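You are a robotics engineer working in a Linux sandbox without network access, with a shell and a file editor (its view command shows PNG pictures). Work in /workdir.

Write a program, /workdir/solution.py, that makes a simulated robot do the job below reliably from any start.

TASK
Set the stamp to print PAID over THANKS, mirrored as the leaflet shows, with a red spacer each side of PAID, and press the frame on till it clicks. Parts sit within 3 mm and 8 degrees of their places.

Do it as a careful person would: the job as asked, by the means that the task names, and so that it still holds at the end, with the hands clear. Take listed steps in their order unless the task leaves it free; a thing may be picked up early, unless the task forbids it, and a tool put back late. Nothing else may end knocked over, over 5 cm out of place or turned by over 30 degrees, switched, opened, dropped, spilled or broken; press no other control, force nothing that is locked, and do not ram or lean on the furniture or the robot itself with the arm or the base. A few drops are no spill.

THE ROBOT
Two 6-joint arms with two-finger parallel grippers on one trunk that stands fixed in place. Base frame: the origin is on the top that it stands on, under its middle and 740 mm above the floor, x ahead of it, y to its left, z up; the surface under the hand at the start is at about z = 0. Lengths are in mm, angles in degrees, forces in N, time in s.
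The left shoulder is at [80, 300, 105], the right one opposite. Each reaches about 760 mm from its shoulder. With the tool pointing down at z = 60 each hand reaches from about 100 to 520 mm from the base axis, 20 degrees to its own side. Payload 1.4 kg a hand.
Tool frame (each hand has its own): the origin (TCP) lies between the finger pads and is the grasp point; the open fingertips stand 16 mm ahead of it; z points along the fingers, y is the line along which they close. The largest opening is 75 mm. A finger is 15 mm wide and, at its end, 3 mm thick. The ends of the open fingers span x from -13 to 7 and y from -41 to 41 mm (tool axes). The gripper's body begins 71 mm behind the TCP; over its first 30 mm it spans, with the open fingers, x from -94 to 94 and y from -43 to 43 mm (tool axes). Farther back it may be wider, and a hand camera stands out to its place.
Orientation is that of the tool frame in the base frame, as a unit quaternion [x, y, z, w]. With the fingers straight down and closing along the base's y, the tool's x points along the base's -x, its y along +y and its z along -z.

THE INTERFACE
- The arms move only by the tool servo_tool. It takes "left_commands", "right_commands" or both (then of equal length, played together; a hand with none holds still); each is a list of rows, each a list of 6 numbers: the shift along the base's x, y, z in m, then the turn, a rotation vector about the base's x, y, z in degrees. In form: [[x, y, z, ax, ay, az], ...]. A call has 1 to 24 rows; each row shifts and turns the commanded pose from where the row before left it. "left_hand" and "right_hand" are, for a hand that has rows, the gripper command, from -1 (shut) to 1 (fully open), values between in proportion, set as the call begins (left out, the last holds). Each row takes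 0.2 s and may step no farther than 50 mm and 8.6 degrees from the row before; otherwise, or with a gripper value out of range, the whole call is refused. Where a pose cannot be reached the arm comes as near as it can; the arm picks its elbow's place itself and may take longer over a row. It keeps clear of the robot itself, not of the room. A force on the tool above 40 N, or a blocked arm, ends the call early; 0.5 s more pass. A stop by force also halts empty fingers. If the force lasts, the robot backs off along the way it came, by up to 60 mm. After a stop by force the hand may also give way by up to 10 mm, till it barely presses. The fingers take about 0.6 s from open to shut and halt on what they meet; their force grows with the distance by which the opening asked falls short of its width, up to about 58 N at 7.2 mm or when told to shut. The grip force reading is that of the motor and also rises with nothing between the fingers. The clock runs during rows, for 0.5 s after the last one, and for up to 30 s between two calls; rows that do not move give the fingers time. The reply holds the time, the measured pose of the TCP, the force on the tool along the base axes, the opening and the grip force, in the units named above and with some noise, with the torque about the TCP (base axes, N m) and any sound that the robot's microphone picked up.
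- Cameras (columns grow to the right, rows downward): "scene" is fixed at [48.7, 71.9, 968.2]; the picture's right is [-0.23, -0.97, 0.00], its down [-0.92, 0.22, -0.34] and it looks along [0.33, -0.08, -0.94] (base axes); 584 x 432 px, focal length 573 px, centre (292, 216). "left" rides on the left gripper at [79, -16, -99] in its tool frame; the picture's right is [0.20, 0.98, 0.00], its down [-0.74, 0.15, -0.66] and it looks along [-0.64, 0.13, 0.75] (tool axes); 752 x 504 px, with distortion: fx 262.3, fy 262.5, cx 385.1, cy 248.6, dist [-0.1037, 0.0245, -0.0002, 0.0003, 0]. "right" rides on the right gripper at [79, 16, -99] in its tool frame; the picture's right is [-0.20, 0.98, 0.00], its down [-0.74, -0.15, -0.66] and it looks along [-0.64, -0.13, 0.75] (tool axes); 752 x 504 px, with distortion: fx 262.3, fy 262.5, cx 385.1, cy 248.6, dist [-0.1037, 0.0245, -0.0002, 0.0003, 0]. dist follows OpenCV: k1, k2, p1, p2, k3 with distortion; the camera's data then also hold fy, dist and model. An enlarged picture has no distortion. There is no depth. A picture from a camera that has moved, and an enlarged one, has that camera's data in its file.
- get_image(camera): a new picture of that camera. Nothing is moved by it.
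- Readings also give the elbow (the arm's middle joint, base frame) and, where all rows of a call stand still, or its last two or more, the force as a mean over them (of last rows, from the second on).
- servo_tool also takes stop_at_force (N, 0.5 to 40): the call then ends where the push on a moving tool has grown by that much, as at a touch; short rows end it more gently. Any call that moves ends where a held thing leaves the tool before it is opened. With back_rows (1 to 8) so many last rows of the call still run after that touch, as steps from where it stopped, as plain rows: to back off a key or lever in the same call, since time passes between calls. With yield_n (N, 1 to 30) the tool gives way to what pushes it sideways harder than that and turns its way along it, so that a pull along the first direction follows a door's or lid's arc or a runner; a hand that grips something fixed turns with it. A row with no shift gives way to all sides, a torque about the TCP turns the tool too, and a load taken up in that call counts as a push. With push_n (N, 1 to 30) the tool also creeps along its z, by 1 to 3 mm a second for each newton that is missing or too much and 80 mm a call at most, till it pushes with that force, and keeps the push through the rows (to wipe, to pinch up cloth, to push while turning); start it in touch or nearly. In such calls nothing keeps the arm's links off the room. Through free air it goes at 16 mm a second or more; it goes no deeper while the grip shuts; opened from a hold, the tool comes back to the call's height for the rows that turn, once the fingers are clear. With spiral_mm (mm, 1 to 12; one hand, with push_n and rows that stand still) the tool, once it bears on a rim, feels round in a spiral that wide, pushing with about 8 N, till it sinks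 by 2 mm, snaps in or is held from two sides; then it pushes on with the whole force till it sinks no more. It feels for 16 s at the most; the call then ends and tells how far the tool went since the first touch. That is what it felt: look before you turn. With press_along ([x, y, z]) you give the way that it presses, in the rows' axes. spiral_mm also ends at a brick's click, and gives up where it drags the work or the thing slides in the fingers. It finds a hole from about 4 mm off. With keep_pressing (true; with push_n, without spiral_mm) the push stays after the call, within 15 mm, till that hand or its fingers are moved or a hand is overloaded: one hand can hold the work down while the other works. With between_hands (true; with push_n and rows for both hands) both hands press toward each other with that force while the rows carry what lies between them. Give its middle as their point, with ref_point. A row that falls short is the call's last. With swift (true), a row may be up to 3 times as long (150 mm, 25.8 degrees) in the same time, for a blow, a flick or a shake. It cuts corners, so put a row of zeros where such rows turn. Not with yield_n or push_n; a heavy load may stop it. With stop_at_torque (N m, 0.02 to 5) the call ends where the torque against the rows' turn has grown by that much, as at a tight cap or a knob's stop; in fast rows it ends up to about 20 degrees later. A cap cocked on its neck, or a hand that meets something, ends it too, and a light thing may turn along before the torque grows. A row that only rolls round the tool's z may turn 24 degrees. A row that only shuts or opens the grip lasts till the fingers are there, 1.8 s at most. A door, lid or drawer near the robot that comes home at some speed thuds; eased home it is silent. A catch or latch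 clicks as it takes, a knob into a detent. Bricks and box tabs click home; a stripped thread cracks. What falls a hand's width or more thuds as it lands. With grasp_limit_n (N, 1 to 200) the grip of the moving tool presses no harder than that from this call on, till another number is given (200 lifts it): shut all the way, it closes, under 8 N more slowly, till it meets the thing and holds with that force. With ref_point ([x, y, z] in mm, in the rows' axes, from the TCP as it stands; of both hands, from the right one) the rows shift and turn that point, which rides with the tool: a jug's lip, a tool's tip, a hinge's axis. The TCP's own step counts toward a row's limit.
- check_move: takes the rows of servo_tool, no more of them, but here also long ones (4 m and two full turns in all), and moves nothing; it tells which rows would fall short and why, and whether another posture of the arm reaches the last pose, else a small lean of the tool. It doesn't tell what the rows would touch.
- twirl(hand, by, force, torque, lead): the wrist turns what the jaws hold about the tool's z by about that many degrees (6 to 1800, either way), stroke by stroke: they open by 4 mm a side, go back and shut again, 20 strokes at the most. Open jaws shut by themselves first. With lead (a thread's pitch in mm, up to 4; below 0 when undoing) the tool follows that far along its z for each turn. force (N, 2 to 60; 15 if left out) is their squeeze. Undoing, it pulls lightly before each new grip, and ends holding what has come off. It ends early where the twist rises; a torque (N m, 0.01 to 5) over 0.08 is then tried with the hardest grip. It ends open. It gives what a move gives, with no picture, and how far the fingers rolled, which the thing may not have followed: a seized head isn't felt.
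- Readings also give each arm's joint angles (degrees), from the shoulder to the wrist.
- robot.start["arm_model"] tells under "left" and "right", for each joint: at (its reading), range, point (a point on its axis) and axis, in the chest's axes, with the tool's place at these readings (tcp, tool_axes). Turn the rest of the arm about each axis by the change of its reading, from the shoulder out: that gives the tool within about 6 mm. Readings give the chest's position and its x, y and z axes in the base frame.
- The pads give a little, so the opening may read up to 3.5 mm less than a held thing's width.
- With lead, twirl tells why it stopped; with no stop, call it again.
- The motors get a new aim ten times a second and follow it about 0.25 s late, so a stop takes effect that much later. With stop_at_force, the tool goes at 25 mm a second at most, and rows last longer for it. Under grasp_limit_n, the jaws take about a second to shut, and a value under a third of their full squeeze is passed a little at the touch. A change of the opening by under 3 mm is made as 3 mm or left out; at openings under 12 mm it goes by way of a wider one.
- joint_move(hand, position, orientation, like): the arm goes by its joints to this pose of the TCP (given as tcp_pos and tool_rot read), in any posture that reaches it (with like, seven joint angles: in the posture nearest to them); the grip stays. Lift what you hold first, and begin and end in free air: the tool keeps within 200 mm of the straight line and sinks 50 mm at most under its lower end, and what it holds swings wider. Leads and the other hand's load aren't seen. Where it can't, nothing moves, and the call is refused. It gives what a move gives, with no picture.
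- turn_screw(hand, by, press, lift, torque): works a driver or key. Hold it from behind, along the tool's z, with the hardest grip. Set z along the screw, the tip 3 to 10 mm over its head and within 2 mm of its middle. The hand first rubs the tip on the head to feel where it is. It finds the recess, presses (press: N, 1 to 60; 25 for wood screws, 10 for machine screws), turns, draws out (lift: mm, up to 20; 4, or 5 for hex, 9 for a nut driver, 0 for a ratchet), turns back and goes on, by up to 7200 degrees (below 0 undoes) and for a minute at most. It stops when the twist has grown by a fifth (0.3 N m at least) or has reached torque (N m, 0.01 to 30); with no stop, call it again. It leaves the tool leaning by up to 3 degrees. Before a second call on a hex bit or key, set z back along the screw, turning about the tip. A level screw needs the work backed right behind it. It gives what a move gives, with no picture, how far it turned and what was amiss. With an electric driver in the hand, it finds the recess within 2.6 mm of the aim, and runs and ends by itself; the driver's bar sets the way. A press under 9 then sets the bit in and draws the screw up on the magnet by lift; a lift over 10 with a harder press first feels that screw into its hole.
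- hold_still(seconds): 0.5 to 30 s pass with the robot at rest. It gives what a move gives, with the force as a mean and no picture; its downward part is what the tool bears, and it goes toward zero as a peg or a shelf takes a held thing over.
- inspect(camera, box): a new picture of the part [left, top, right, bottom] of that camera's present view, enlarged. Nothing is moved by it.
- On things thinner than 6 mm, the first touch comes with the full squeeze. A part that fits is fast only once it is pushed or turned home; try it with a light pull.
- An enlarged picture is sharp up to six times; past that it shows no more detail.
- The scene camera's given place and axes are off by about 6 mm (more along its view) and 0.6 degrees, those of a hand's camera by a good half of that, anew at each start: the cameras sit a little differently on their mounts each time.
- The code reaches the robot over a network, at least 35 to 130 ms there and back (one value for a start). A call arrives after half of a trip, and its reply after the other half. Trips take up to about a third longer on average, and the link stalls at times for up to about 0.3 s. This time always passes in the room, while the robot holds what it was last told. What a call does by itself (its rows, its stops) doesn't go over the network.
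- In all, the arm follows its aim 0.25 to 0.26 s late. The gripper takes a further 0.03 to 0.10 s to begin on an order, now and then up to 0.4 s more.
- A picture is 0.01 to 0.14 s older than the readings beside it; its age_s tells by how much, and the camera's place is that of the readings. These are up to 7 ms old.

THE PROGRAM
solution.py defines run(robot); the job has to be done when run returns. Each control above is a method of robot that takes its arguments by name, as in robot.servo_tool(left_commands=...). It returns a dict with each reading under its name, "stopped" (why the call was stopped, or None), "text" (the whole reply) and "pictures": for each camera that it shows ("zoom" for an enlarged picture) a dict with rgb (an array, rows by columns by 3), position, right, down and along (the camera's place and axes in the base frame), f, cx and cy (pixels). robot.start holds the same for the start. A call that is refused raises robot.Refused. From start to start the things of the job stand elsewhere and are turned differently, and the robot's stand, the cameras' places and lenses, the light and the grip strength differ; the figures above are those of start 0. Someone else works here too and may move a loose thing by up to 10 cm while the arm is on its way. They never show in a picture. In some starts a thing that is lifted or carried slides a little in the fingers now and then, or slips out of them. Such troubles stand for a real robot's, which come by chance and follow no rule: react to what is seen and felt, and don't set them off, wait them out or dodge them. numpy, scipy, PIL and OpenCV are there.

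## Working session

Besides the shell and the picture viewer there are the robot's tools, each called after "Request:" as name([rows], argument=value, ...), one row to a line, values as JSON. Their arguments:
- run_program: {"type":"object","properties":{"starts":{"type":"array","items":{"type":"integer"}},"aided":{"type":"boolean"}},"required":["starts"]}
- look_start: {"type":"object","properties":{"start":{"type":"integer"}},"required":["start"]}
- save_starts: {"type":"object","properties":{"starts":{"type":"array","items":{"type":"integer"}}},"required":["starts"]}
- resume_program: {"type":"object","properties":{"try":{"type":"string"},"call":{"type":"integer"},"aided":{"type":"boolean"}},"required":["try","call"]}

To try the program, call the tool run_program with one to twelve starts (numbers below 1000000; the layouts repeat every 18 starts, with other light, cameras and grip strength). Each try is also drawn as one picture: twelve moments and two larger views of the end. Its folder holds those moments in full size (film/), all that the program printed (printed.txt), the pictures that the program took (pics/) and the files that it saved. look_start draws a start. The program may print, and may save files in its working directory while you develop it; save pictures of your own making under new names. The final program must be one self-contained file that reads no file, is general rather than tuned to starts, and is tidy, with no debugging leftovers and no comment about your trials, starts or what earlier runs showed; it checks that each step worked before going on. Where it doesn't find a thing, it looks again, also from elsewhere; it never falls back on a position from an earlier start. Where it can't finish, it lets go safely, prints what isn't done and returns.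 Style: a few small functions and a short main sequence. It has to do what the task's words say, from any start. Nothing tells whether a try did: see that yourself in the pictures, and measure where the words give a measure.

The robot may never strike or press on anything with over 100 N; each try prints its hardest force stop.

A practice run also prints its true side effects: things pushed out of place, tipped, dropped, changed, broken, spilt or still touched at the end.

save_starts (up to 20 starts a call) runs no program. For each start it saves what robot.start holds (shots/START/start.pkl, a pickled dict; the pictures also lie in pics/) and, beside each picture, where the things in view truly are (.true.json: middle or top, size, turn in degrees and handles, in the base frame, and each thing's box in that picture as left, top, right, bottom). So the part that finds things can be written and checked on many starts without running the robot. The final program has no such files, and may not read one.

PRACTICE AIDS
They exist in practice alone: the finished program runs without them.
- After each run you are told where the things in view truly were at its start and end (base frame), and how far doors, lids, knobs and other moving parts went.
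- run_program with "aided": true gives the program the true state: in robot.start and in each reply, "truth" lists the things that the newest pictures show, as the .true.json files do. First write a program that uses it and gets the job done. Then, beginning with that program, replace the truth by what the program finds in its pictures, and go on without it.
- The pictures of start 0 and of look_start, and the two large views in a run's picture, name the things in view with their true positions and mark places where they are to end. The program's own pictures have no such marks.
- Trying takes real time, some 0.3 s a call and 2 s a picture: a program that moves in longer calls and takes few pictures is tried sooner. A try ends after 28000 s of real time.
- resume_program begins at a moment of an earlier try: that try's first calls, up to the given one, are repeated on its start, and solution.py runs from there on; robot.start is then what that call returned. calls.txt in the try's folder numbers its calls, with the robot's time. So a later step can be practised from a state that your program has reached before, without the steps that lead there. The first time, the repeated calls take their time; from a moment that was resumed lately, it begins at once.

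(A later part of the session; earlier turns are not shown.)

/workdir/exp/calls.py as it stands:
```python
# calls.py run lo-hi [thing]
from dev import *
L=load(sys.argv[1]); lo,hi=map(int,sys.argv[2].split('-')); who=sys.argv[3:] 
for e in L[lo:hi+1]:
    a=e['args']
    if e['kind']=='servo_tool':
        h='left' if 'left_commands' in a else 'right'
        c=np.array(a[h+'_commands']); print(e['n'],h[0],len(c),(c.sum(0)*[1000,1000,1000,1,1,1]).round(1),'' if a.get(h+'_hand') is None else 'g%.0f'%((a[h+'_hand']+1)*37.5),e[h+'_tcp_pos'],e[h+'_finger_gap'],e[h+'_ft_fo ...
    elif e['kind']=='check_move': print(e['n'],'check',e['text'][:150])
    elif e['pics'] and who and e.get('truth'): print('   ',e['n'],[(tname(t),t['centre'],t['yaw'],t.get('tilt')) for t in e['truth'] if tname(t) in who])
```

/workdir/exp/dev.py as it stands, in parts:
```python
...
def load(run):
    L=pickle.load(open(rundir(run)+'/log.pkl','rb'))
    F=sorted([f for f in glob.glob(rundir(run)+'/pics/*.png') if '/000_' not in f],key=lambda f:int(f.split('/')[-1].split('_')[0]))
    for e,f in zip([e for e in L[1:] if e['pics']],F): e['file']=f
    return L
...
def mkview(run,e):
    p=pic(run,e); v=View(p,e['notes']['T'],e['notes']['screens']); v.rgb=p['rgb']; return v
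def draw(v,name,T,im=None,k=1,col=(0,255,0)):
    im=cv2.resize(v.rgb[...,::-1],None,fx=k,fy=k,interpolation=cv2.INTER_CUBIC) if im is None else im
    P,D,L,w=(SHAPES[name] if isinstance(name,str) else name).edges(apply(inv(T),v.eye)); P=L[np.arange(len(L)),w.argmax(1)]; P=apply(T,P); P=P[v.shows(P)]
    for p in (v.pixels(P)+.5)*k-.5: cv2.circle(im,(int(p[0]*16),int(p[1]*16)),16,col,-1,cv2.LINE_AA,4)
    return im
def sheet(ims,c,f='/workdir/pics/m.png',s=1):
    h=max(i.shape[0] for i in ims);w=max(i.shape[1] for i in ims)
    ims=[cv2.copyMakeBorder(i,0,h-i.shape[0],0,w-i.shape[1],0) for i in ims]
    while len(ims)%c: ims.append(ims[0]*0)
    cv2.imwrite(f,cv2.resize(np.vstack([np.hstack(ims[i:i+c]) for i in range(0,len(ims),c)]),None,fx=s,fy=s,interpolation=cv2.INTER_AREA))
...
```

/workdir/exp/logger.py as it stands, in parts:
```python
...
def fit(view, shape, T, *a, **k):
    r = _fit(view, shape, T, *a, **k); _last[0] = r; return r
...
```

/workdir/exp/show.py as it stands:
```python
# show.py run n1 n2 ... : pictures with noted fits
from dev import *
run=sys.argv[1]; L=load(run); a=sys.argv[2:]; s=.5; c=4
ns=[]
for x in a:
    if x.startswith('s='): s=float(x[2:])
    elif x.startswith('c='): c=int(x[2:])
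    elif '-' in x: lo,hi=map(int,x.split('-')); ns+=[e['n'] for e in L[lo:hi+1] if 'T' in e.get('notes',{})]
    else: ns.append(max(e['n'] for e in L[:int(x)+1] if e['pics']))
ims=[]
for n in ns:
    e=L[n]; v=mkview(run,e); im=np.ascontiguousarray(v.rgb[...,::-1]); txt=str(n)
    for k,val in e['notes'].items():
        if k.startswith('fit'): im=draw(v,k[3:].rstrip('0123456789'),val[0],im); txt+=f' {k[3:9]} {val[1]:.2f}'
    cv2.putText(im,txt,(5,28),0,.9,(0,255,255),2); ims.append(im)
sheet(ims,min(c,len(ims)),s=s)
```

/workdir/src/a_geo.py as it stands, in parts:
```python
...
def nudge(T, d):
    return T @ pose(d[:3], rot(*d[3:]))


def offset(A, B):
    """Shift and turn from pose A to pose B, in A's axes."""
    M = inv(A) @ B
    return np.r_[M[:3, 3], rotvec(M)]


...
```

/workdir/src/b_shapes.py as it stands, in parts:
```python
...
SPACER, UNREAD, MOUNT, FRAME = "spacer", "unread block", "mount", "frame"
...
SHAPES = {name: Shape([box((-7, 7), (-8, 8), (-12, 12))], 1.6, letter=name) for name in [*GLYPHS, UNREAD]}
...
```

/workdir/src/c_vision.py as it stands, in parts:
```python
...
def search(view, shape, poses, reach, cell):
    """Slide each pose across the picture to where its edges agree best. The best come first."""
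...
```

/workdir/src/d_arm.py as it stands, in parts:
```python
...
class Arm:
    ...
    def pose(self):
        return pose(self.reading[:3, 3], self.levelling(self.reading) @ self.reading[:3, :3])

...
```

```bash
cd /workdir; cat runs/017_start9/dbg.txt | cut -c1-170 | head -75; cd exp; python calls.py 17:9 440-504 P A mount spacer | cut -c1-330;  python show.py 17:9 455 460 474 480 482 486 490 504 s=.6 c=3
```

```text
95 things A[355, -163, 19] L[316, -74, 19] E[251, -39, 19] spacer[301, -13, 19] A[266, -128, 20] D[125, -69, 12] H[403, -171, 19] frame[435, -50, 13] N[430, 62, 20] P[451
103 take left spacer 264.0  51.4  18.7 | 1.0
117 load  -2.2  -1.0  -3.5  -0.1  -4.5  -0.1 | True
122 load   0.2   0.0  -0.3  -0.1   2.6  -0.0 | True
125 hover
127 align   0.3  -1.0   1.6  -0.7  -0.1   0.0 |   1.5   0.7   0.3 |
129 align   0.1   0.0  -1.1  -0.1   0.0   0.0 |  -1.7   0.8  -0.3 |
131 down   4.8   0.5   3.1  -0.2  -0.0  -0.0 |   0.4  -0.1   1.4 | 5.47707542416353
133 slide   3.3   0.5   2.0  -0.2  -0.7   0.0 |   1.2   0.8   0.0 | 280.6 187.0  37.2 |
135 slide   3.2   0.4   1.6  -0.3  -1.3   0.1 |   1.1   2.4   0.6 | 280.6 186.6  37.1 |
139 end spacer 1.00
144 take left D 129.5 -62.6  17.5 | 1.0
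158 load  -0.6   0.3  -0.9  -0.1   0.6   0.0 | True
163 load   0.3   0.2  -0.4  -0.0   0.4   0.0 | True
166 hover spacer 1.00
168 align   0.4   0.0   1.7  -0.8  -0.6   0.1 |   1.0  -0.3   0.0 |
170 down   6.0  -0.2   2.0  -0.9  -0.6   0.1 |   0.3   0.0  -0.2 | 3.5746118658064425
172 slide   1.2   0.8  -0.2  -0.6  -0.5   0.1 |   0.5   0.5   0.8 | 281.3 189.4  37.4 |
174 slide   1.1   0.7   0.0  -0.4  -0.7   0.2 |  -0.6   1.8  -1.7 | 281.0 189.5  37.1 |
178 end spacer 1.00 D 0.95
183 take left I  69.9  17.4  15.9 | 1.0
211 load   0.5   0.1  -1.6  -2.3   0.0  -0.1 | True
219 load   0.1   0.1  -0.7   0.0  -0.0   0.0 | True
243 take left I 257.7 330.3  12.7 | 1.0
257 load   0.0   0.0   0.2  -0.1   0.2   0.0 | True
262 load   0.1  -0.0  -0.2  -0.1   0.2   0.0 | True
265 hover spacer 1.00 D 0.93
267 align  -0.1   0.1   1.5  -0.8  -0.4   0.1 |   1.0   0.4   0.4 |
269 down   5.2   0.0   1.9  -0.8  -0.5   0.2 |   0.7  -0.9   1.0 | 2.740055183372583
271 slide   2.3   0.0   0.6  -0.8  -0.4   0.6 |   0.3   0.7  -0.2 | 281.0 190.0  37.2 |
273 slide   0.9  -0.1   0.3  -0.8  -0.5   0.6 |   0.2   1.2  -0.2 | 280.9 189.6  37.2 |
275 slide   0.7  -0.2   0.5  -0.7  -0.9   0.7 |   0.5   1.5  -0.5 | 280.5 189.4  37.4 |
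279 end spacer 1.00 D 0.95 I 0.95
285 take right A 267.0 -127.0  19.4 | 1.0
297 load   0.2   0.7  -1.4   0.2  -0.7  -0.3 | True
304 load   0.7  -0.4   1.0  -0.0   0.6  -0.0 | True
325 take left A 204.0 -82.2  24.7 | 1.0
339 load   0.6   0.7  -2.9   0.0   1.0  -0.0 | True
344 load  -0.7  -0.2   1.0  -0.1  -0.2  -0.0 | True
347 hover spacer 1.00 D 0.97 I 0.97
349 align  -0.6   0.0   1.1  -0.1  -0.9  -0.3 |   0.2  -0.1   0.7 |
351 down   5.0  -0.2   1.7  -0.1  -1.2  -0.4 |  -0.4   0.7   0.9 | 3.4958294905620377
353 slide   2.6   0.3  -0.0   0.0  -1.5  -0.2 |   0.8   0.2   1.5 | 281.0 190.4  37.4 |
355 slide   2.2   0.0   0.8  -0.1  -2.3  -0.2 |   0.2   1.9   0.1 | 280.5 189.6  37.4 |
357 slide   1.8  -0.2   1.3  -0.1  -2.7  -0.1 |   0.2   0.8   1.8 | 280.6 189.7  37.6 |
359 slide   1.4  -0.2   1.9  -0.2  -2.9   0.1 |   1.8   2.2   0.7 | 280.2 189.3  37.2 |
363 end spacer 1.00 D 0.96 I 0.98 A 0.95
370 take right P 450.6 -136.0  19.6 | 1.0
383 load   1.1  -0.5  -1.4   0.1   0.5   0.2 | True
391 load  -0.4  -0.2   0.5  -0.1  -0.1   0.0 | True
413 take left P 202.4 -81.8  23.9 | 1.0
427 load   2.0   0.4  -1.4  -0.1   0.8  -0.1 | True
431 load  -0.4  -0.1   0.6  -0.1  -0.3  -0.0 | True
434 hover spacer 1.00 D 0.97 I 0.97 A 0.94
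436 align  -1.6  -1.4   1.5  -0.2  -1.0   0.5 |  -0.3  -0.2   1.2 |
438 align  -2.8  -0.8  -1.7   0.6  -0.4  -0.5 |  -0.3   0.0   0.5 |
440 down   3.0  -1.0   7.4   0.4  -0.5  -0.6 |  -0.3   0.8   2.9 | 2.294202242032302
442 slide   1.7  -0.0   1.0   0.4  -0.4   0.1 |  -0.2  -0.5   1.8 | 282.4 190.0  35.6 |
444 slide   2.0  -1.2  -0.8   0.6  -0.5  -0.7 |  -0.5   1.4   3.0 | 281.4 190.1  36.9 |
448 end spacer 1.00 D 0.97 I 0.95 A 0.93 P 0.92
452 take left spacer 297.1 -25.4  19.5 | 1.0
466 load  -1.0  -1.0  -4.0  -0.0  -4.5   0.1 | True
471 load   0.6   0.1  -0.7  -0.1   3.3  -0.0 | True
474 hover spacer 1.00 D 0.94 I 0.95 A 0.89 P 0.88
476 align  -2.0  -1.1   0.5  -0.8  -0.3  -0.3 |  -0.9  -0.1  -0.8 |
478 align  -0.3  -1.5  -0.2  -0.9   0.3  -0.2 |  -1.5   0.1  -0.3 |
480 align   0.5  -1.0   0.0   0.0   0.8  -0.1 |  -0.2   0.5  -1.3 |
482 align   0.4  -0.5   6.9  -1.0   0.2  -0.0 |   0.6  -0.1   5.1 |
484 align   1.5  -1.6   6.3  -1.2   0.1   0.3 |  -1.9   1.2   5.8 |
486 align   1.7  -1.8   5.6  -1.3  -0.0   0.1 |  -0.1   0.3  10.9 |
488 align   1.8  -2.2   5.1  -1.4  -0.0  -0.3 |  -0.3   0.6  12.8 |
490 align   1.7  -2.8   4.7  -1.0   0.1  -0.3 |   0.5   0.1  14.1 |
492 follow failed mount 492 0.45
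492 SETBACK the mount is not where it was
501 load  -0.1  -0.0   0.0  -0.0   0.1   0.0 | True
    440 [('mount', [285.0, 198.0, 18.0], 58.0, 0), ('spacer', [302.0, -17.0, 19.0], 77.0, 0), ('P', [285.0, 224.0, 47.0], 58.0, 6), ('A', [276.0, 212.0, 39.0], 58.0, 0), ('spacer', [253.0, 176.0, 37.0], 59.0, 0), ('A', [355.0, -164.0, 21.0], 33.0, 0)]
441 l 3 [-2.1 -3.2 -5.8 -0.   0.   0. ]  [282.9, 217.9, 55.6] 14.1 [-0.2, -0.5, 1.8]  
    442 [('mount', [285.0, 198.0, 18.0], 58.0, 0), ('spacer', [302.0, -17.0, 19.0], 77.0, 0), ('P', [284.0, 223.0, 41.0], 58.0, 6), ('A', [275.0, 212.0, 39.0], 58.0, 0), ('spacer', [253.0, 176.0, 37.0], 58.0, 0), ('A', [355.0, -164.0, 21.0], 33.0, 0)]
443 l 1 [-1.4 -2.   0.6 -0.   0.1  0. ]  [283.1, 217.5, 54.0] 14.1 [-0.5, 1.4, 3.0]  
    444 [('mount', [285.0, 198.0, 18.0], 58.0, 0), ('spacer', [302.0, -17.0, 19.0], 77.0, 0), ('P', [284.0, 223.0, 40.0], 58.0, 6), ('A', [275.0, 211.0, 39.0], 58.0, 0), ('spacer', [253.0, 176.0, 37.0], 58.0, 0), ('A', [355.0, -164.0, 21.0], 33.0, 0)]
445 l 5 [0. 0. 0. 0. 0. 0.] g22 [282.3, 217.6, 53.9] 22.1 [0.3, 2.1, 2.1]  
446 l 2 [ 0.   0.  24.  -0.   0.1  0. ]  [281.0, 216.4, 71.7] 22.1 [-0.1, 0.3, -0.3]  
447 l 2 [ 0.   0.  20.  -0.   0.1  0. ] g60 [281.4, 215.9, 92.3] 60.2 [0.7, -0.1, -0.7]  
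    448 [('mount', [285.0, 198.0, 18.0], 58.0, 0), ('spacer', [302.0, -17.0, 19.0], 77.0, 0), ('P', [283.0, 224.0, 39.0], 58.0, 0), ('A', [275.0, 211.0, 39.0], 58.0, 0), ('spacer', [253.0, 176.0, 37.0], 58.0, 0), ('A', [355.0, -164.0, 21.0], 33.0, 0)]
449 check every row is in reach
450 l 14 [  42.3 -251.2   17.6   -6.7   -1.7  -66. ] g75 [325.1, -37.0, 113.8] 74.9 [-0.4, 0.2, -0.8]  
    451 [('mount', [285.0, 198.0, 18.0], 58.0, 0), ('spacer', [302.0, -17.0, 19.0], 77.0, 0), ('P', [283.0, 224.0, 39.0], 58.0, 0), ('A', [275.0, 211.0, 39.0], 58.0, 0), ('spacer', [253.0, 176.0, 37.0], 58.0, 0), ('A', [355.0, -164.0, 21.0], 33.0, 0)]
    452 [('mount', [285.0, 198.0, 18.0], 58.0, 0), ('spacer', [302.0, -17.0, 19.0], 77.0, 0), ('P', [283.0, 224.0, 39.0], 58.0, 0), ('A', [275.0, 211.0, 39.0], 58.0, 0), ('spacer', [253.0, 176.0, 37.0], 58.0, 0), ('A', [355.0, -164.0, 21.0], 33.0, 0)]
453 check every row is in reach
454 check every row is in reach
455 check every row is in reach
456 l 18 [-28.9   8.2 -38.5   1.   -6.  -95.2] g28 [295.5, -27.4, 71.2] 28.2 [0.2, -0.3, -0.1]  
    457 [('mount', [285.0, 198.0, 18.0], 58.0, 0), ('spacer', [302.0, -17.0, 19.0], 77.0, 0), ('P', [283.0, 224.0, 39.0], 58.0, 0), ('A', [275.0, 211.0, 39.0], 58.0, 0), ('spacer', [253.0, 176.0, 37.0], 58.0, 0), ('A', [355.0, -164.0, 21.0], 33.0, 0)]
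458 l 2 [ -0.4  -6.1 -10.2  -1.6   0.1   0.5]  [295.9, -34.4, 63.5] 28.2 [1.8, -2.0, 1.5]  
    459 [('mount', [285.0, 198.0, 18.0], 58.0, 0), ('spacer', [302.0, -17.0, 19.0], 77.0, 0), ('P', [283.0, 224.0, 39.0], 58.0, 0), ('A', [275.0, 211.0, 39.0], 58.0, 0), ('spacer', [253.0, 176.0, 37.0], 58.0, 0), ('A', [355.0, -164.0, 21.0], 33.0, 0)]
460 l 2 [ -0.3   0.8 -18.3   0.    0.4   0.5]  [294.9, -33.0, 47.0] 28.2 [0.4, -1.1, -0.9]  
    461 [('mount', [285.0, 198.0, 18.0], 58.0, 0), ('spacer', [302.0, -17.0, 19.0], 77.0, 0), ('P', [283.0, 224.0, 39.0], 58.0, 0), ('A', [275.0, 211.0, 39.0], 58.0, 0), ('spacer', [253.0, 176.0, 37.0], 58.0, 0), ('A', [355.0, -164.0, 21.0], 33.0, 0)]
462 l 1 [ 1.4 -0.2 -9.   0.2  0.2  0.3]  [296.2, -33.4, 38.7] 28.2 [-1.3, 2.6, 0.1]  
463 l 1 [-0.6 -1.6 -0.6 -0.   0.1 -0.2]  [295.2, -34.4, 36.6] 28.2 [-1.3, 1.0, -0.7]  
464 l 5 [0. 0. 0. 0. 0. 0.] g0 [295.1, -34.5, 36.6] 14.1 [0.1, -0.5, 0.1]  
465 l 3 [ 0.   0.  55.   0.   0.1 -0. ]  [296.0, -33.7, 87.0] 14.1 [-2.8, 2.8, -2.5]  
    466 [('mount', [285.0, 198.0, 18.0], 58.0, 0), ('spacer', [302.0, -18.0, 69.0], 77.0, 0), ('P', [283.0, 224.0, 39.0], 58.0, 0), ('A', [275.0, 211.0, 39.0], 58.0, 0), ('spacer', [253.0, 176.0, 37.0], 58.0, 0), ('A', [355.0, -164.0, 21.0], 33.0, 0)]
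467 check every row is in reach
468 check every row is in reach
469 l 24 [ -5.7 257.1  16.8  10.9  -1.4 159.9]  [289.3, 221.5, 106.7] 14.1 [0.5, 0.5, 0.8]  
470 l 2 [0. 0. 0. 0. 0. 0.]  [289.2, 221.5, 106.7] 14.1 [1.1, 0.4, -0.2]  
    471 [('mount', [285.0, 198.0, 18.0], 58.0, 0), ('spacer', [289.0, 226.0, 90.0], -123.0, 9), ('P', [283.0, 224.0, 39.0], 58.0, 0), ('A', [275.0, 211.0, 39.0], 58.0, 0), ('spacer', [253.0, 176.0, 37.0], 58.0, 0), ('A', [355.0, -164.0, 21.0], 33.0, 0)]
    472 [('mount', [285.0, 198.0, 18.0], 58.0, 0), ('spacer', [289.0, 226.0, 90.0], -123.0, 9), ('P', [283.0, 224.0, 39.0], 58.0, 0), ('A', [275.0, 211.0, 39.0], 58.0, 0), ('spacer', [253.0, 176.0, 37.0], 58.0, 0), ('A', [355.0, -164.0, 21.0], 33.0, 0)]
473 l 1 [  1.1  -1.  -13.1   3.2  -3.5  -0.2]  [290.6, 220.9, 92.9] 14.1 [1.5, 0.6, 0.7]  
    474 [('mount', [285.0, 198.0, 18.0], 58.0, 0), ('spacer', [291.0, 227.0, 75.0], -123.0, 13), ('P', [283.0, 224.0, 39.0], 58.0, 0), ('A', [275.0, 211.0, 39.0], 58.0, 0), ('spacer', [253.0, 176.0, 37.0], 58.0, 0), ('A', [355.0, -164.0, 21.0], 33.0, 0)]
475 l 1 [ 2.9  1.1 -6.2 -0.6  3.  -0.3]  [292.0, 221.8, 86.6] 14.1 [-0.9, -0.1, -0.8]  
    476 [('mount', [285.0, 198.0, 18.0], 58.0, 0), ('spacer', [292.0, 226.0, 70.0], -124.0, 12), ('P', [283.0, 224.0, 39.0], 58.0, 0), ('A', [275.0, 211.0, 39.0], 58.0, 0), ('spacer', [253.0, 176.0, 37.0], 58.0, 0), ('A', [355.0, -164.0, 21.0], 33.0, 0)]
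477 l 1 [ 0.4  1.6 -0.4  0.1  0.7  0.2]  [293.5, 222.5, 86.0] 14.1 [-1.5, 0.1, -0.3]  
    478 [('mount', [285.0, 198.0, 18.0], 58.0, 0), ('spacer', [294.0, 227.0, 69.0], -124.0, 12), ('P', [283.0, 224.0, 39.0], 58.0, 0), ('A', [275.0, 211.0, 39.0], 58.0, 0), ('spacer', [253.0, 176.0, 37.0], 58.0, 0), ('A', [355.0, -164.0, 21.0], 33.0, 0)]
479 l 1 [-0.6  0.6  0.2  0.5  0.6  0.1]  [293.5, 223.4, 86.4] 14.1 [-0.2, 0.5, -1.3]  
    480 [('mount', [285.0, 198.0, 18.0], 58.0, 0), ('spacer', [293.0, 228.0, 70.0], -124.0, 13), ('P', [283.0, 224.0, 39.0], 58.0, 0), ('A', [275.0, 211.0, 39.0], 58.0, 0), ('spacer', [253.0, 176.0, 37.0], 58.0, 0), ('A', [355.0, -164.0, 21.0], 33.0, 0)]
481 l 2 [ -1.4   0.2 -15.    0.5  -0.4   0.1]  [293.6, 223.6, 78.8] 14.1 [0.6, -0.1, 5.1]  
    482 [('mount', [285.0, 198.0, 18.0], 58.0, 0), ('spacer', [293.0, 229.0, 62.0], -124.0, 13), ('P', [283.0, 224.0, 39.0], 58.0, 1), ('A', [275.0, 211.0, 39.0], 58.0, 0), ('spacer', [253.0, 176.0, 37.0], 58.0, 0), ('A', [355.0, -164.0, 21.0], 33.0, 0)]
483 l 1 [-0.4 -0.2 -5.2  0.5  0.6  0. ]  [294.2, 223.1, 76.8] 14.1 [-1.9, 1.2, 5.8]  
    484 [('mount', [285.0, 198.0, 18.0], 58.0, 0), ('spacer', [294.0, 229.0, 61.0], -123.0, 13), ('P', [284.0, 224.0, 39.0], 58.0, 2), ('A', [275.0, 211.0, 39.0], 58.0, 0), ('spacer', [253.0, 176.0, 37.0], 58.0, 0), ('A', [355.0, -164.0, 21.0], 33.0, 0)]
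485 l 1 [-1.5 -0.4 -4.7  0.4  0.8 -0.2]  [294.6, 223.6, 75.8] 14.1 [-0.1, 0.3, 10.9]  
    486 [('mount', [285.0, 198.0, 18.0], 58.0, 0), ('spacer', [294.0, 229.0, 60.0], -124.0, 13), ('P', [283.0, 224.0, 39.0], 58.0, 3), ('A', [275.0, 211.0, 39.0], 58.0, 0), ('spacer', [253.0, 176.0, 37.0], 58.0, 0), ('A', [355.0, -164.0, 21.0], 33.0, 0)]
487 l 1 [-1.6 -0.4 -4.2  0.5  0.9  0. ]  [294.6, 222.6, 75.7] 14.1 [-0.3, 0.6, 12.8]  
    488 [('mount', [285.0, 198.0, 18.0], 58.0, 0), ('spacer', [295.0, 229.0, 60.0], -124.0, 14), ('P', [283.0, 224.0, 39.0], 58.0, 3), ('A', [275.0, 211.0, 39.0], 58.0, 0), ('spacer', [253.0, 176.0, 37.0], 58.0, 0), ('A', [355.0, -164.0, 21.0], 33.0, 0)]
489 l 1 [-1.9 -0.3 -3.8  0.5  1.   0.3]  [294.7, 222.0, 75.2] 14.1 [0.5, 0.1, 14.1]  
    490 [('mount', [285.0, 198.0, 18.0], 58.0, 0), ('spacer', [295.0, 229.0, 60.0], -124.0, 14), ('P', [283.0, 224.0, 38.0], 58.0, 3), ('A', [275.0, 211.0, 39.0], 58.0, 0), ('spacer', [253.0, 176.0, 37.0], 58.0, 0), ('A', [355.0, -164.0, 21.0], 33.0, 0)]
491 l 1 [-2.3  0.1 -3.5  0.4  0.7  0.2]  [294.9, 221.6, 74.8] 14.1 [1.9, 1.4, 16.7]  
    492 [('mount', [285.0, 198.0, 18.0], 58.0, 0), ('spacer', [295.0, 228.0, 60.0], -124.0, 14), ('P', [283.0, 224.0, 38.0], 58.0, 3), ('A', [275.0, 211.0, 39.0], 58.0, 0), ('spacer', [253.0, 176.0, 37.0], 58.0, 0), ('A', [355.0, -164.0, 21.0], 33.0, 0)]
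493 l 3 [ 0.   0.  40.  -0.1  0.1  0. ]  [284.9, 223.8, 92.3] 14.1 [-2.0, 0.5, -1.3]  
494 check every row is in reach
495 check every row is in reach
496 l 15 [ 15.7 -31.2  17.6 -12.1  12.  -78.6]  [299.7, 192.0, 107.6] 14.1 [-0.6, -0.6, -0.6]  
    497 [('mount', [285.0, 198.0, 18.0], 58.0, 0), ('spacer', [297.0, 202.0, 94.0], 158.0, 9), ('P', [285.0, 227.0, 39.0], 58.0, 0), ('A', [275.0, 212.0, 39.0], 58.0, 0), ('spacer', [253.0, 176.0, 37.0], 58.0, 0), ('A', [355.0, -164.0, 21.0], 33.0, 0)]
    498 [('mount', [285.0, 198.0, 18.0], 58.0, 0), ('spacer', [297.0, 202.0, 94.0], 158.0, 9), ('P', [285.0, 227.0, 39.0], 58.0, 0), ('A', [275.0, 212.0, 39.0], 58.0, 0), ('spacer', [253.0, 176.0, 37.0], 58.0, 0), ('A', [355.0, -164.0, 21.0], 33.0, 0)]
499 check every row is in reach
500 l 16 [-14.4  36.5  -6.6  -1.9 -11.8  80.4]  [286.1, 228.7, 102.4] 14.1 [1.3, 1.1, -0.4]  
    501 [('mount', [285.0, 198.0, 18.0], 58.0, 0), ('spacer', [287.0, 232.0, 84.0], -122.0, 8), ('P', [285.0, 227.0, 39.0], 58.0, 0), ('A', [275.0, 212.0, 39.0], 58.0, 0), ('spacer', [253.0, 176.0, 37.0], 58.0, 0), ('A', [355.0, -164.0, 21.0], 33.0, 0)]
    502 [('mount', [285.0, 198.0, 18.0], 58.0, 0), ('spacer', [287.0, 232.0, 84.0], -122.0, 8), ('P', [285.0, 227.0, 39.0], 58.0, 0), ('A', [275.0, 212.0, 39.0], 58.0, 0), ('spacer', [253.0, 176.0, 37.0], 58.0, 0), ('A', [355.0, -164.0, 21.0], 33.0, 0)]
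503 l 1 [ 0.3 -0.4 -8.3  1.4 -0.3  0.3]  [285.8, 227.5, 94.6] 14.1 [-1.6, 1.1, -1.0]  
    504 [('mount', [285.0, 198.0, 18.0], 58.0, 0), ('spacer', [287.0, 231.0, 76.0], -122.0, 9), ('P', [285.0, 227.0, 39.0], 58.0, 0), ('A', [275.0, 212.0, 39.0], 58.0, 0), ('spacer', [253.0, 176.0, 37.0], 58.0, 0), ('A', [355.0, -164.0, 21.0], 33.0, 0)]
```

View /workdir/pics/m.png

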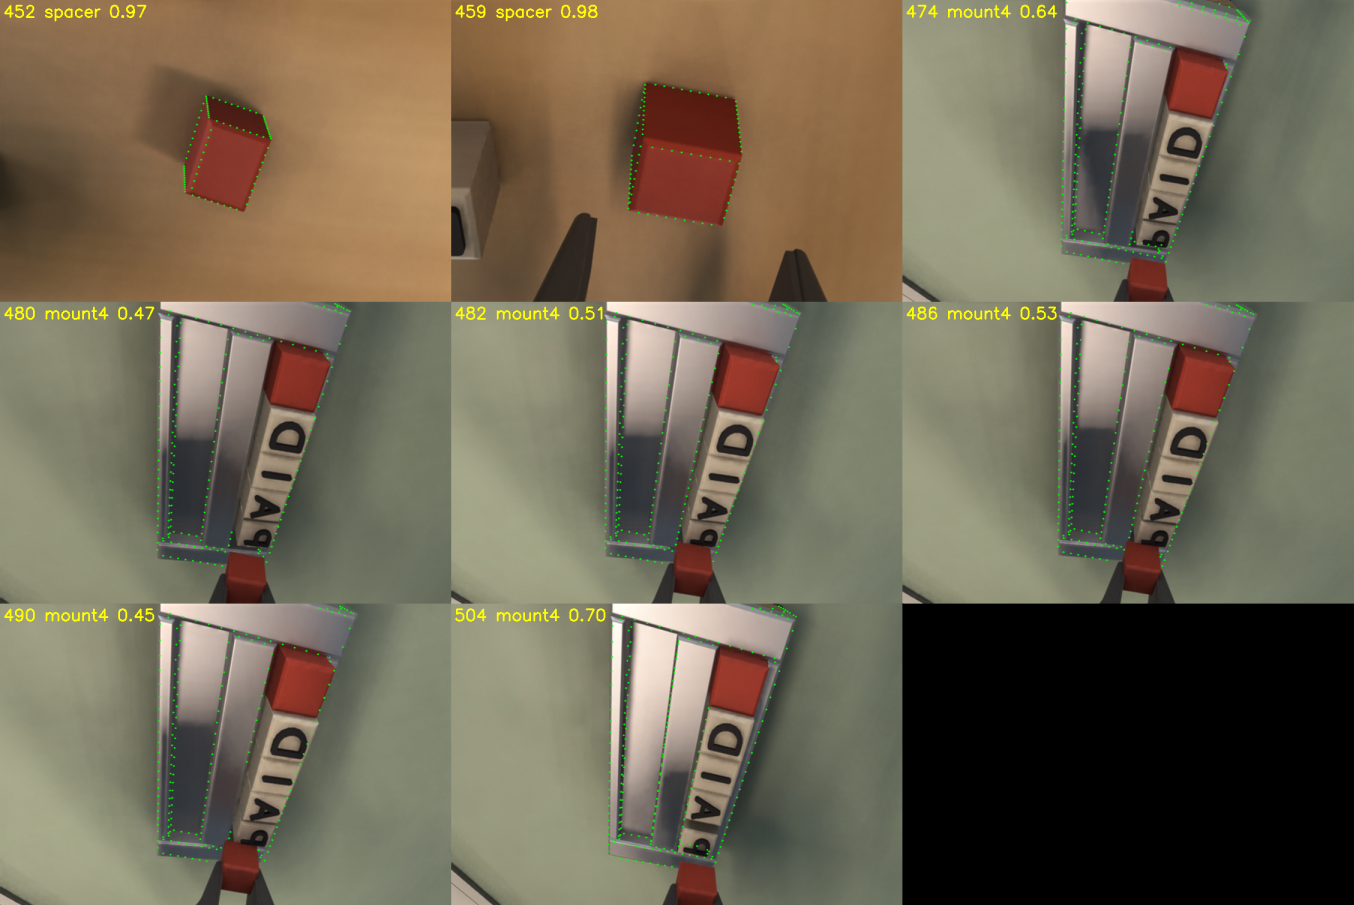

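```bash
cd /workdir/exp; cat > t1.py <<'E'
from dev import *
run=sys.argv[1]; L=load(run); ims=[]
for n in map(int,sys.argv[2:]):
    e=L[n]; v=mkview(run,e); T0=[val for k,val in e['notes'].items() if k.startswith('fitmount')][0][0]
    res=[]
    for a,b in product((-12,-6,0,6,12),(-6,0,6)):
        T=nudge(T0,[0,0,0,b,a,0])
        ps=[pose((T[:3,3]-v.eye)*s)@T for s in (0,-.05,.05)]
        T=search(v,SHAPES[MOUNT],ps,10,1)[0]
        T,s=fit(v,SHAPES[MOUNT],T); res.append((s,T))
    res.sort(key=lambda r:-r[0])
    print(n,'was %.2f'%fit(v,SHAPES[MOUNT],T0,(.15,))[1]); 
    for s,T in res[:4]: print('   %.2f'%s,offset(T0,T))
    im=draw(v,MOUNT,T0,k=1.3,col=(0,0,255)); ims.append(draw(v,MOUNT,res[0][1],im,k=1.3)[:,330:830])
sheet(ims,len(ims))
E
python t1.py 17:9 347 434 474
```

```text
347 was 0.79
   0.76 [-0.   -0.    0.03  0.04  0.02 -0.  ]
   0.76 [-0.    0.    0.02  0.    0.02 -0.01]
   0.76 [-0.01 -0.    0.03  0.04  0.01 -0.  ]
   0.70 [ 0.03  0.07 -0.19 -0.29 -0.03 -0.1 ]
434 was 0.77
   0.77 [ 0.   -0.    0.02  0.11 -0.03  0.02]
   0.77 [-0.   -0.03  0.04  0.24 -0.03  0.01]
   0.77 [ 0.   -0.   -0.01 -0.03  0.02 -0.01]
   0.77 [-0.   -0.03  0.05  0.26 -0.03  0.01]
474 was 0.64
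   0.67 [-1.3   1.01  1.3  -9.26  1.36  0.09]
   0.65 [-0.02 -0.04 -0.01  0.14  0.01 -0.03]
   0.64 [-0.01 -0.06 -0.04  0.29  0.03 -0.02]
   0.64 [-0.02 -0.04 -0.03  0.18  0.01 -0.01]
```

View /workdir/pics/m.png

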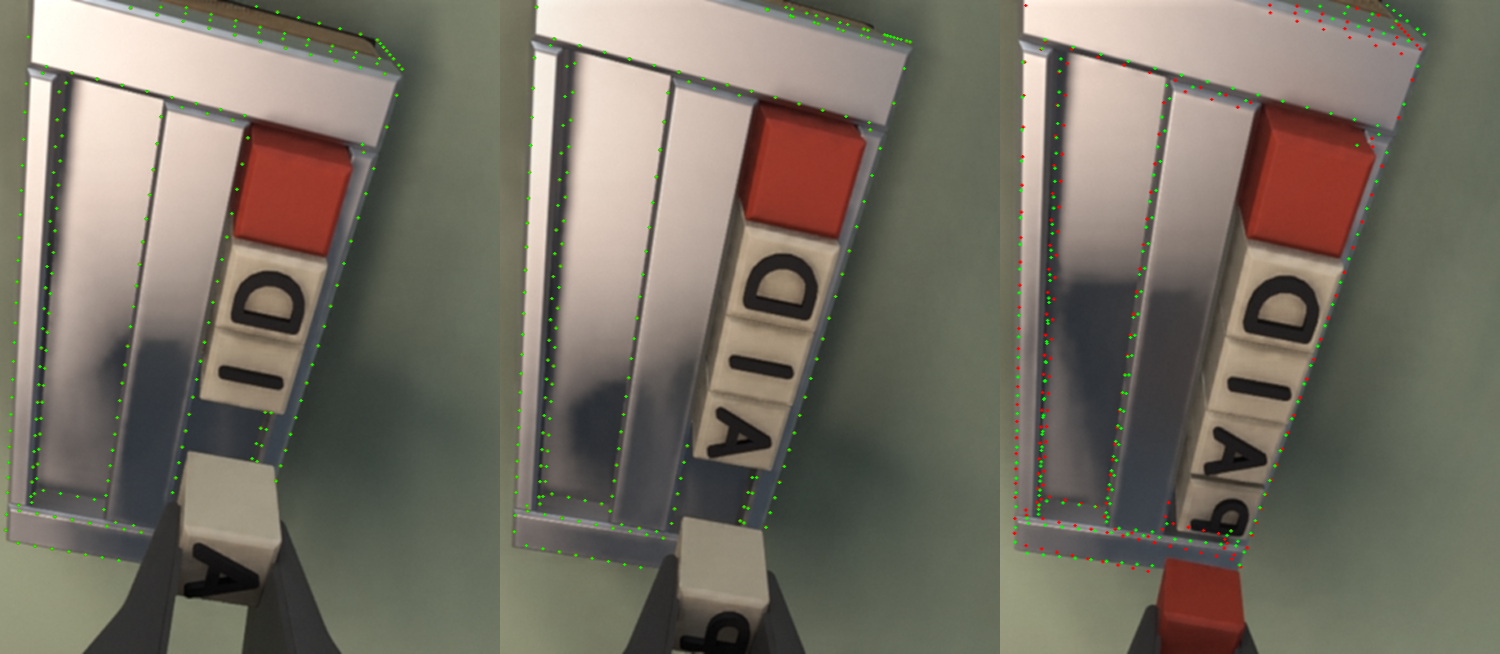

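```bash
cd /workdir; for s in 1 3; do echo == $s; grep -v "^ \|^Trace" runs/017_start$s/dbg.txt | cut -c1-420 | head -40; done; for s in 2 5 7; do echo == $s; grep "SETBACK\|failed\| end \|Lost" runs/017_start$s/dbg.txt | cut -c1-150 | head -32; done
```

```text
== 1
100 things unread block[283, -343, 6]* L[368, -238, 18] H[379, -320, 18] E[320, -186, 19] A[365, -180, 18] P[422, -223, 17] spacer[338, -136, 16] D[298, -220, 21] unread block[491, -95, 17]* I[252, -130, 22] unread block[349, -62, 6]* K[451, -123, 18] spacer[493, -101, 16] A[428, -331, 17] frame[500, -291, 10] None[171, -467, 16] spacer[314, -125, 23] None[123, -481, 16] S[159, -219, 18] None[55, -225, 16] unread blo
110 take right spacer 328.1 -137.7  19.0 | 1.0
110 SETBACK the right hand has no grip on the spacer
116 take left spacer 327.6 -120.7  19.0 | 1.0
116 SETBACK the left hand has no grip on the spacer
122 take right spacer 328.4 -137.5  18.7 | 1.0
122 SETBACK the right hand has no grip on the spacer
128 take left spacer 328.0 -119.8  19.0 | 1.0
128 SETBACK the left hand has no grip on the spacer
134 take right spacer 328.1 -137.3  18.8 | 1.0
134 SETBACK the right hand has no grip on the spacer
140 take left spacer 327.9 -120.2  19.1 | 1.0
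140 SETBACK the left hand has no grip on the spacer
146 take right spacer 328.1 -137.3  18.6 | 1.0
146 SETBACK the right hand has no grip on the spacer
153 take left spacer 328.1 -119.9  19.1 | 1.0
153 SETBACK the left hand has no grip on the spacer
159 take right spacer 328.2 -137.4  18.9 | 1.0
159 SETBACK the right hand has no grip on the spacer
165 take left spacer 327.7 -120.3  19.0 | 1.0
165 SETBACK the left hand has no grip on the spacer
171 take right spacer 328.2 -137.5  19.0 | 1.0
171 SETBACK the right hand has no grip on the spacer
178 take left spacer 327.9 -119.9  18.8 | 1.0
178 SETBACK the left hand has no grip on the spacer
184 take right spacer 328.1 -137.2  18.6 | 1.0
184 SETBACK the right hand has no grip on the spacer
190 take left spacer 328.1 -120.2  18.8 | 1.0
190 SETBACK the left hand has no grip on the spacer
196 take right spacer 328.4 -137.7  18.8 | 1.0
196 SETBACK the right hand has no grip on the spacer
<run_path>.Lost: too many setbacks
== 3
80 SETBACK the left arm was stopped on its way
93 things I[285, -342, 10] H[347, -325, 18] L[365, -225, 18] P[350, -186, 18] N[455, -301, 18] spacer[512, -323, 16] spacer[410, -47, 4]* E[306, -168, 18] S[168, -83, 13] K[398, -216, 21] A[500, -100, 21] frame[484, -199, 14] A[432, -255, 20] D[126, -331, 10] T[65, -127, 15] None[386, 35, 16] mount[340, 38, 38] None[142, -140, 16] None[91, 231, 16]
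103 take right spacer 510.0 -318.5  19.4 | 1.0
117 load  -0.2  -1.9  -0.1   0.9  -0.1  -0.0 | True
126 load  -0.0  -0.2  -0.2   0.0  -0.0  -0.0 | True
150 take left spacer 171.9  21.3  16.0 | 1.0
163 load  -0.6  -0.3   0.1  -0.0  -0.7  -0.0 | True
167 load  -0.2  -0.1   0.3   0.0  -0.2  -0.0 | True
170 hover
172 align   0.7   0.8  -0.0   0.1  -0.3   0.1 |   3.3  -2.5   0.6 |
174 align   0.1   1.1  -0.4   0.1  -0.3   0.1 |  -2.1   2.9  -1.2 |
176 align  -0.2   0.6  -0.3  -0.0  -0.2   0.1 |  -0.3  -0.7  -0.7 |
178 down   6.1  -0.1   5.1  -0.3  -0.7   0.1 |   0.6  -0.3   0.5 | 0.6217912499451792
180 slide   3.1   0.7   0.2  -0.6  -1.0   0.3 |   1.2  -1.9   1.9 | 332.3  30.0  37.3 |
182 slide   0.9   0.5   0.5  -0.5  -1.2   0.3 |  -1.6   1.9  -1.9 | 331.7  31.0  37.1 |
184 slide   0.9   0.5   0.5  -0.7  -1.3   0.4 |   1.5   0.2   0.2 | 332.2  30.3  37.1 |
188 end spacer 1.00
190 SETBACK the right arm has no way there
190 SETBACK the left arm has no way there
190 SETBACK the right arm has no way there
190 SETBACK the left arm has no way there
190 SETBACK the right arm has no way there
190 SETBACK the left arm has no way there
190 SETBACK the right arm has no way there
190 SETBACK the left arm has no way there
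190 SETBACK the right arm has no way there
190 SETBACK the left arm has no way there
190 SETBACK the right arm has no way there
190 SETBACK the left arm has no way there
190 SETBACK the right arm has no way there
190 SETBACK the left arm has no way there
<run_path>.Lost: too many setbacks
== 2
191 end spacer 1.00
405 end spacer 1.00 D 0.96
443 end spacer 1.00 D 0.97 I 0.96
530 end spacer 1.00 D 0.96 I 0.97 A 0.96
620 end spacer 1.00 D 0.95 I 0.95 A 0.94 P 0.91
744 SETBACK the spacer is held up above its place
766 SETBACK the spacer is held up above its place
814 end spacer 1.00 D 0.97 I 0.97 A 0.95 P 0.94 spacer 1.00
859 end spacer 1.00 D 0.94 I 0.94 A 0.91 P 0.90 spacer 1.00 S 0.92
950 end spacer 1.00 D 0.93 I 0.95 A 0.93 P 0.92 spacer 1.00 S 0.93 K 0.95
1230 end spacer 0.92 D 0.94 I 0.97 A 0.93 P 0.93 spacer 1.00 S 0.94 K 0.95 N 0.90
1267 end spacer 1.00 D 0.97 I 0.95 A 0.95 P 0.95 spacer 1.00 S 0.97 K 0.95 N 0.94 A 0.96
1354 end spacer 1.00 D 0.95 I 0.98 A 0.95 P 0.94 spacer 1.00 S 0.96 K 0.95 N 0.94 A 0.97 H 0.93
1439 SETBACK the T is held up above its place
1461 SETBACK the T is held up above its place
1489 SETBACK the T is held up above its place
1549 SETBACK the T is held up above its place
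1577 SETBACK the T is held up above its place
1597 SETBACK the T is held up above its place
1650 SETBACK the T is held up above its place
1678 SETBACK the T is held up above its place
1694 SETBACK the T is held up above its place
1742 follow failed mount 1742 0.38
1742 SETBACK the mount is not where it was
1756 follow failed mount 1756 0.4
1756 SETBACK the mount is not where it was
1770 SETBACK the T is held up above its place
1821 SETBACK the T is held up above its place
    if len(SETBACKS) > 14: raise Lost('too many setbacks')
<run_path>.Lost: too many setbacks
== 5
193 end spacer 1.00
234 end spacer 1.00 D 0.96
338 end spacer 1.00 D 0.96 I 0.97
396 end spacer 1.00 D 0.97 I 0.98 A 0.95
480 end spacer 1.00 D 0.95 I 0.98 A 0.93 P 0.88
578 end spacer 1.00 D 0.94 I 0.98 A 0.93 P 0.90 spacer 1.00
744 end spacer 1.00 D 0.97 I 0.95 A 0.96 P 0.95 spacer 1.00 S 0.94
844 follow failed mount 844 0.38
844 SETBACK the mount is not where it was
    raise Lost(f"no {names[0]} is in sight")
<run_path>.Lost: no K is in sight
== 7
190 end spacer 1.00
195 SETBACK the P is not where it was
421 follow failed unread block 421 0.53
668 follow failed unread block 668 0.61
673 follow failed unread block 673 0.55
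729 end spacer 1.00 D 0.95
738 SETBACK the I is not where it was
745 SETBACK the P is not where it was
750 SETBACK the P is not where it was
921 end spacer 1.00 D 0.97 I 0.96
1012 end spacer 1.00 D 0.95 I 0.97 A 0.96
1105 end spacer 1.00 D 0.96 I 0.98 A 0.96 P 0.93
1205 end spacer 1.00 D 0.98 I 0.97 A 0.96 P 0.96 spacer 1.00
1223 SETBACK the S is not in the fingers
1310 end spacer 1.00 D 0.92 I 0.96 A 0.92 P 0.84 spacer 1.00 S 0.94
1335 follow failed unread block 1335 0.66
1343 follow failed unread block 1343 0.64
1452 follow failed mount 1452 0.43
1452 SETBACK the mount is not where it was
1480 end spacer 0.62 D 0.36 I 0.71 A 0.93 P 0.90 spacer 1.00 S 0.42 K 0.62
    raise Lost("a part is out of its slot")
<run_path>.Lost: a part is out of its slot
```

```bash
cd /workdir/exp; cat > slips.py <<'E'
from dev import *
for d in sorted(glob.glob('/workdir/runs/*/log.pkl')):
    L=pickle.load(open(d,'rb')); t0={}; n=0
    for e in L:
        a=e['args']
        for h in ('left','right'):
            if a.get(h+'_hand')==-1: t0[h]=(e['clock'],e['n']); n+=1
        if e.get('stopped'):
            h='left' if 'left_commands' in a else 'right'
            print(d[14:26],e['n'],h,e['stopped'][:50],'grip#',n,'after %.1f s'%(e['clock']-t0.get(h,(0,0))[0]),e['n']-t0.get(h,(0,0))[1],'calls',e[h+'_tcp_pos'],len(a.get(h+'_commands',[])))
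    print(d[14:26],'grips',n,'clock',[e['clock'] for e in L if 'clock' in e][-1])
E
python slips.py | tail -50
```

```text
Traceback (most recent call last):
  File "/workdir/exp/slips.py", line 5, in <module>
    a=e['args']
      ~^^^^^^^^
KeyError: 'args'
```

```bash
cd /workdir/exp; sed -i "s/a=e\['args'\]/a=e.get('args',{})/" slips.py; python slips.py | tail -42; cd ..; sed -n '/^744/,$p' runs/017_start5/dbg.txt | cut -c1-200 | head -40;  sed -n '/^1343/,$p' runs/017_start7/dbg.txt | cut -c1-200 | head -40
```

```text
004_start0/l grips 0 clock 145.9
004_start10/ grips 0 clock 150.9
005_start10/ grips 0 clock 43.1
006_start1/l grips 0 clock 78.0
007_start0/l grips 0 clock 25.6
744 end spacer 1.00 D 0.97 I 0.95 A 0.96 P 0.95 spacer 1.00 S 0.94
751 take right K 339.5 -96.2  19.8 | 1.0
763 load  -0.5  -0.5  -1.5   0.5  -0.0  -0.0 | True
769 load  -0.0  -0.2  -0.3   0.4   0.0  -0.0 | True
790 take left K 226.3   0.9  23.8 | 1.0
821 load  -0.1   0.1  -0.6  -0.2   0.1   0.1 | True
825 load   0.1   0.1  -0.1  -0.1  -0.1  -0.0 | True
828 hover spacer 1.00 D 0.94 I 0.95 A 0.81 P 0.11 spacer 0.00 S 0.95
830 align  -5.4  -5.5   3.8   0.3   0.3  -1.8 |   1.5   0.1   2.1 |
832 align  -3.6  -4.7   3.3  -0.0   1.6   0.5 |  -0.5  -1.1   4.3 |
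834 align  -5.0  -4.6   4.3  -0.1   1.5   1.0 |  -0.9  -0.6   4.8 |
836 align   1.7  -0.0  -0.8  -0.0   0.7  -0.1 |  -0.5  -0.5   0.8 |
838 down   5.1  -1.8   6.7  -0.5   1.1   0.2 |  -1.1  -2.8  11.2 | 1.7790962382608342
840 slide   5.7  -1.2   6.1  -0.9   1.1  -0.1 |   1.0  -4.4  14.9 | 197.0 234.4  27.3 |
844 follow failed mount 844 0.38
844 SETBACK the mount is not where it was
849 take left unread block 264.6  99.0   8.8 | -0.0
861 load   0.3  -0.3   0.0  -2.1   0.0   0.0 | True
869 load  -0.0  -0.1   0.1   0.1  -0.0  -0.0 | True
894 take left unread block 139.0 139.8  13.8 | -0.0
909 load   0.5   0.0  -1.5  -3.4   0.0   0.0 | True
916 load   0.4   1.3  -1.4   3.1   0.0   0.0 | True
939 take left N 251.2 331.1  11.5 | 1.0
943 take right unread block 197.7 -199.7   8.2 | -0.0
956 load  -0.2  -0.9  -0.6   5.0   0.0   0.1 | True
962 load   1.0   4.8  -1.0   2.8   0.0  -0.0 | True
985 take left A 224.9  -0.6  22.4 | 1.0
1059 things H[313, -160, 19] frame[321, -14, 13] E[157, -28, 20] spacer[347, -70, -9]* L[211, -63, 23] A[226, -3, 20] None[301, 2, 16] T[85, 49, 22] None[37, -109, 16] None[75, 207, 16] mount[200, 243
1132 things frame[318, -15, 14] H[298, -162, 21] L[212, -65, 22] A[229, -1, 19] None[303, -26, 16] None[356, -30, 16] E[159, -25, 20] None[392, 11, 16] None[84, 207, 16] None[-27, 79, 16] None[273, 24
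1213 things H[309, -163, 19] None[297, -45, 16] None[295, -15, 16] None[294, 14, 16] E[159, -26, 20] None[328, -41, 16] L[212, -70, 21] frame[330, -14, 12] None[354, 10, 16] A[223, 0, 20] None[-79, 96
Traceback (most recent call last):
  File "solution.py", line 1276, in run
    try: _run(spy)
         ~~~~^^^^^
  File "solution.py", line 1217, in run
    if not install(bench, arms, stamp, name, slot, lambda: seat(stamp, slot, play)):
           ~~~~~~~^^^^^^^^^^^^^^^^^^^^^^^^^^^^^^^^^^^^^^^^^^^^^^^^^^^^^^^^^^^^^^^^^
  File "solution.py", line 1199, in install
    pick_up(bench, arms, name, place, swap)
    ~~~~~~~^^^^^^^^^^^^^^^^^^^^^^^^^^^^^^^^
1343 follow failed unread block 1343 0.64
1343 load  -0.0   0.0   0.0   0.0   0.0   0.0 | False
1372 take left A 174.4  79.2  13.8 | 1.0
1378 take right unread block 419.2 -286.3   7.6 | 0.0
1392 load  -0.0   0.7   1.3  -4.3   0.1  -0.1 | True
1402 load  -0.2  -1.1  -0.3   0.5   0.0  -0.0 | True
1432 take left K 162.1 -102.9  14.0 | 1.0
1445 load   0.9   0.6  -0.7   0.1   0.5   0.1 | True
1449 load   0.7   0.2  -0.9  -0.0   0.7   0.0 | True
1452 follow failed mount 1452 0.43
1452 SETBACK the mount is not where it was
1461 load  -0.2  -0.0   0.3   0.0  -0.4   0.1 | True
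1464 hover spacer 1.00 D 0.90 I 0.96 A 0.88 P 0.31 spacer 0.00 S 0.94
1466 align   2.1  -3.2   0.1  -0.2   0.2  -0.3 |   1.3  -0.5   0.5 |
1468 align   1.8  -1.0  -1.7  -0.7   0.2  -0.9 |   0.3  -0.8   0.6 |
1470 align   0.7   0.4  -0.8  -1.3  -0.2   0.1 |   0.7  -0.9   0.5 |
1472 down   6.3   1.1   1.1  -1.6  -0.3  -0.5 |  -0.3   0.9   0.0 | 4.989047859841399
1474 slide   3.6   1.3   0.3  -1.6  -0.8  -0.5 |   0.2  -1.5   1.4 | 272.7  73.5  37.2 |
1476 slide   4.3   1.3  -0.8  -2.4  -2.0  -0.0 |  -0.1  -3.1   0.0 | 272.5  74.7  38.1 |
1480 end spacer 0.62 D 0.36 I 0.71 A 0.93 P 0.90 spacer 1.00 S 0.42 K 0.62
Traceback (most recent call last):
  File "solution.py", line 1276, in run
    try: _run(spy)
         ~~~~^^^^^
  File "solution.py", line 1217, in run
    if not install(bench, arms, stamp, name, slot, lambda: seat(stamp, slot, play)):
           ~~~~~~~^^^^^^^^^^^^^^^^^^^^^^^^^^^^^^^^^^^^^^^^^^^^^^^^^^^^^^^^^^^^^^^^^
  File "solution.py", line 1193, in install
    finish()
    ~~~~~~^^
  File "solution.py", line 1217, in <lambda>
    if not install(bench, arms, stamp, name, slot, lambda: seat(stamp, slot, play)):
                                                           ~~~~^^^^^^^^^^^^^^^^^^^
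  File "solution.py", line 1123, in seat
    raise Lost("a part is out of its slot")
<run_path>.Lost: a part is out of its slotTraceback (most recent call last):
  File "/workdir/exp/slips.py", line 10, in <module>
    print(d[14:26],e['n'],h,e['stopped'][:50],'grip#',n,'after %.1f s'%(e['clock']-t0.get(h,(0,0))[0]),e['n']-t0.get(h,(0,0))[1],'calls',e[h+'_tcp_pos'],len(a.get(h+'_commands',[])))
                   ~^^^^^
KeyError: 'n'
```

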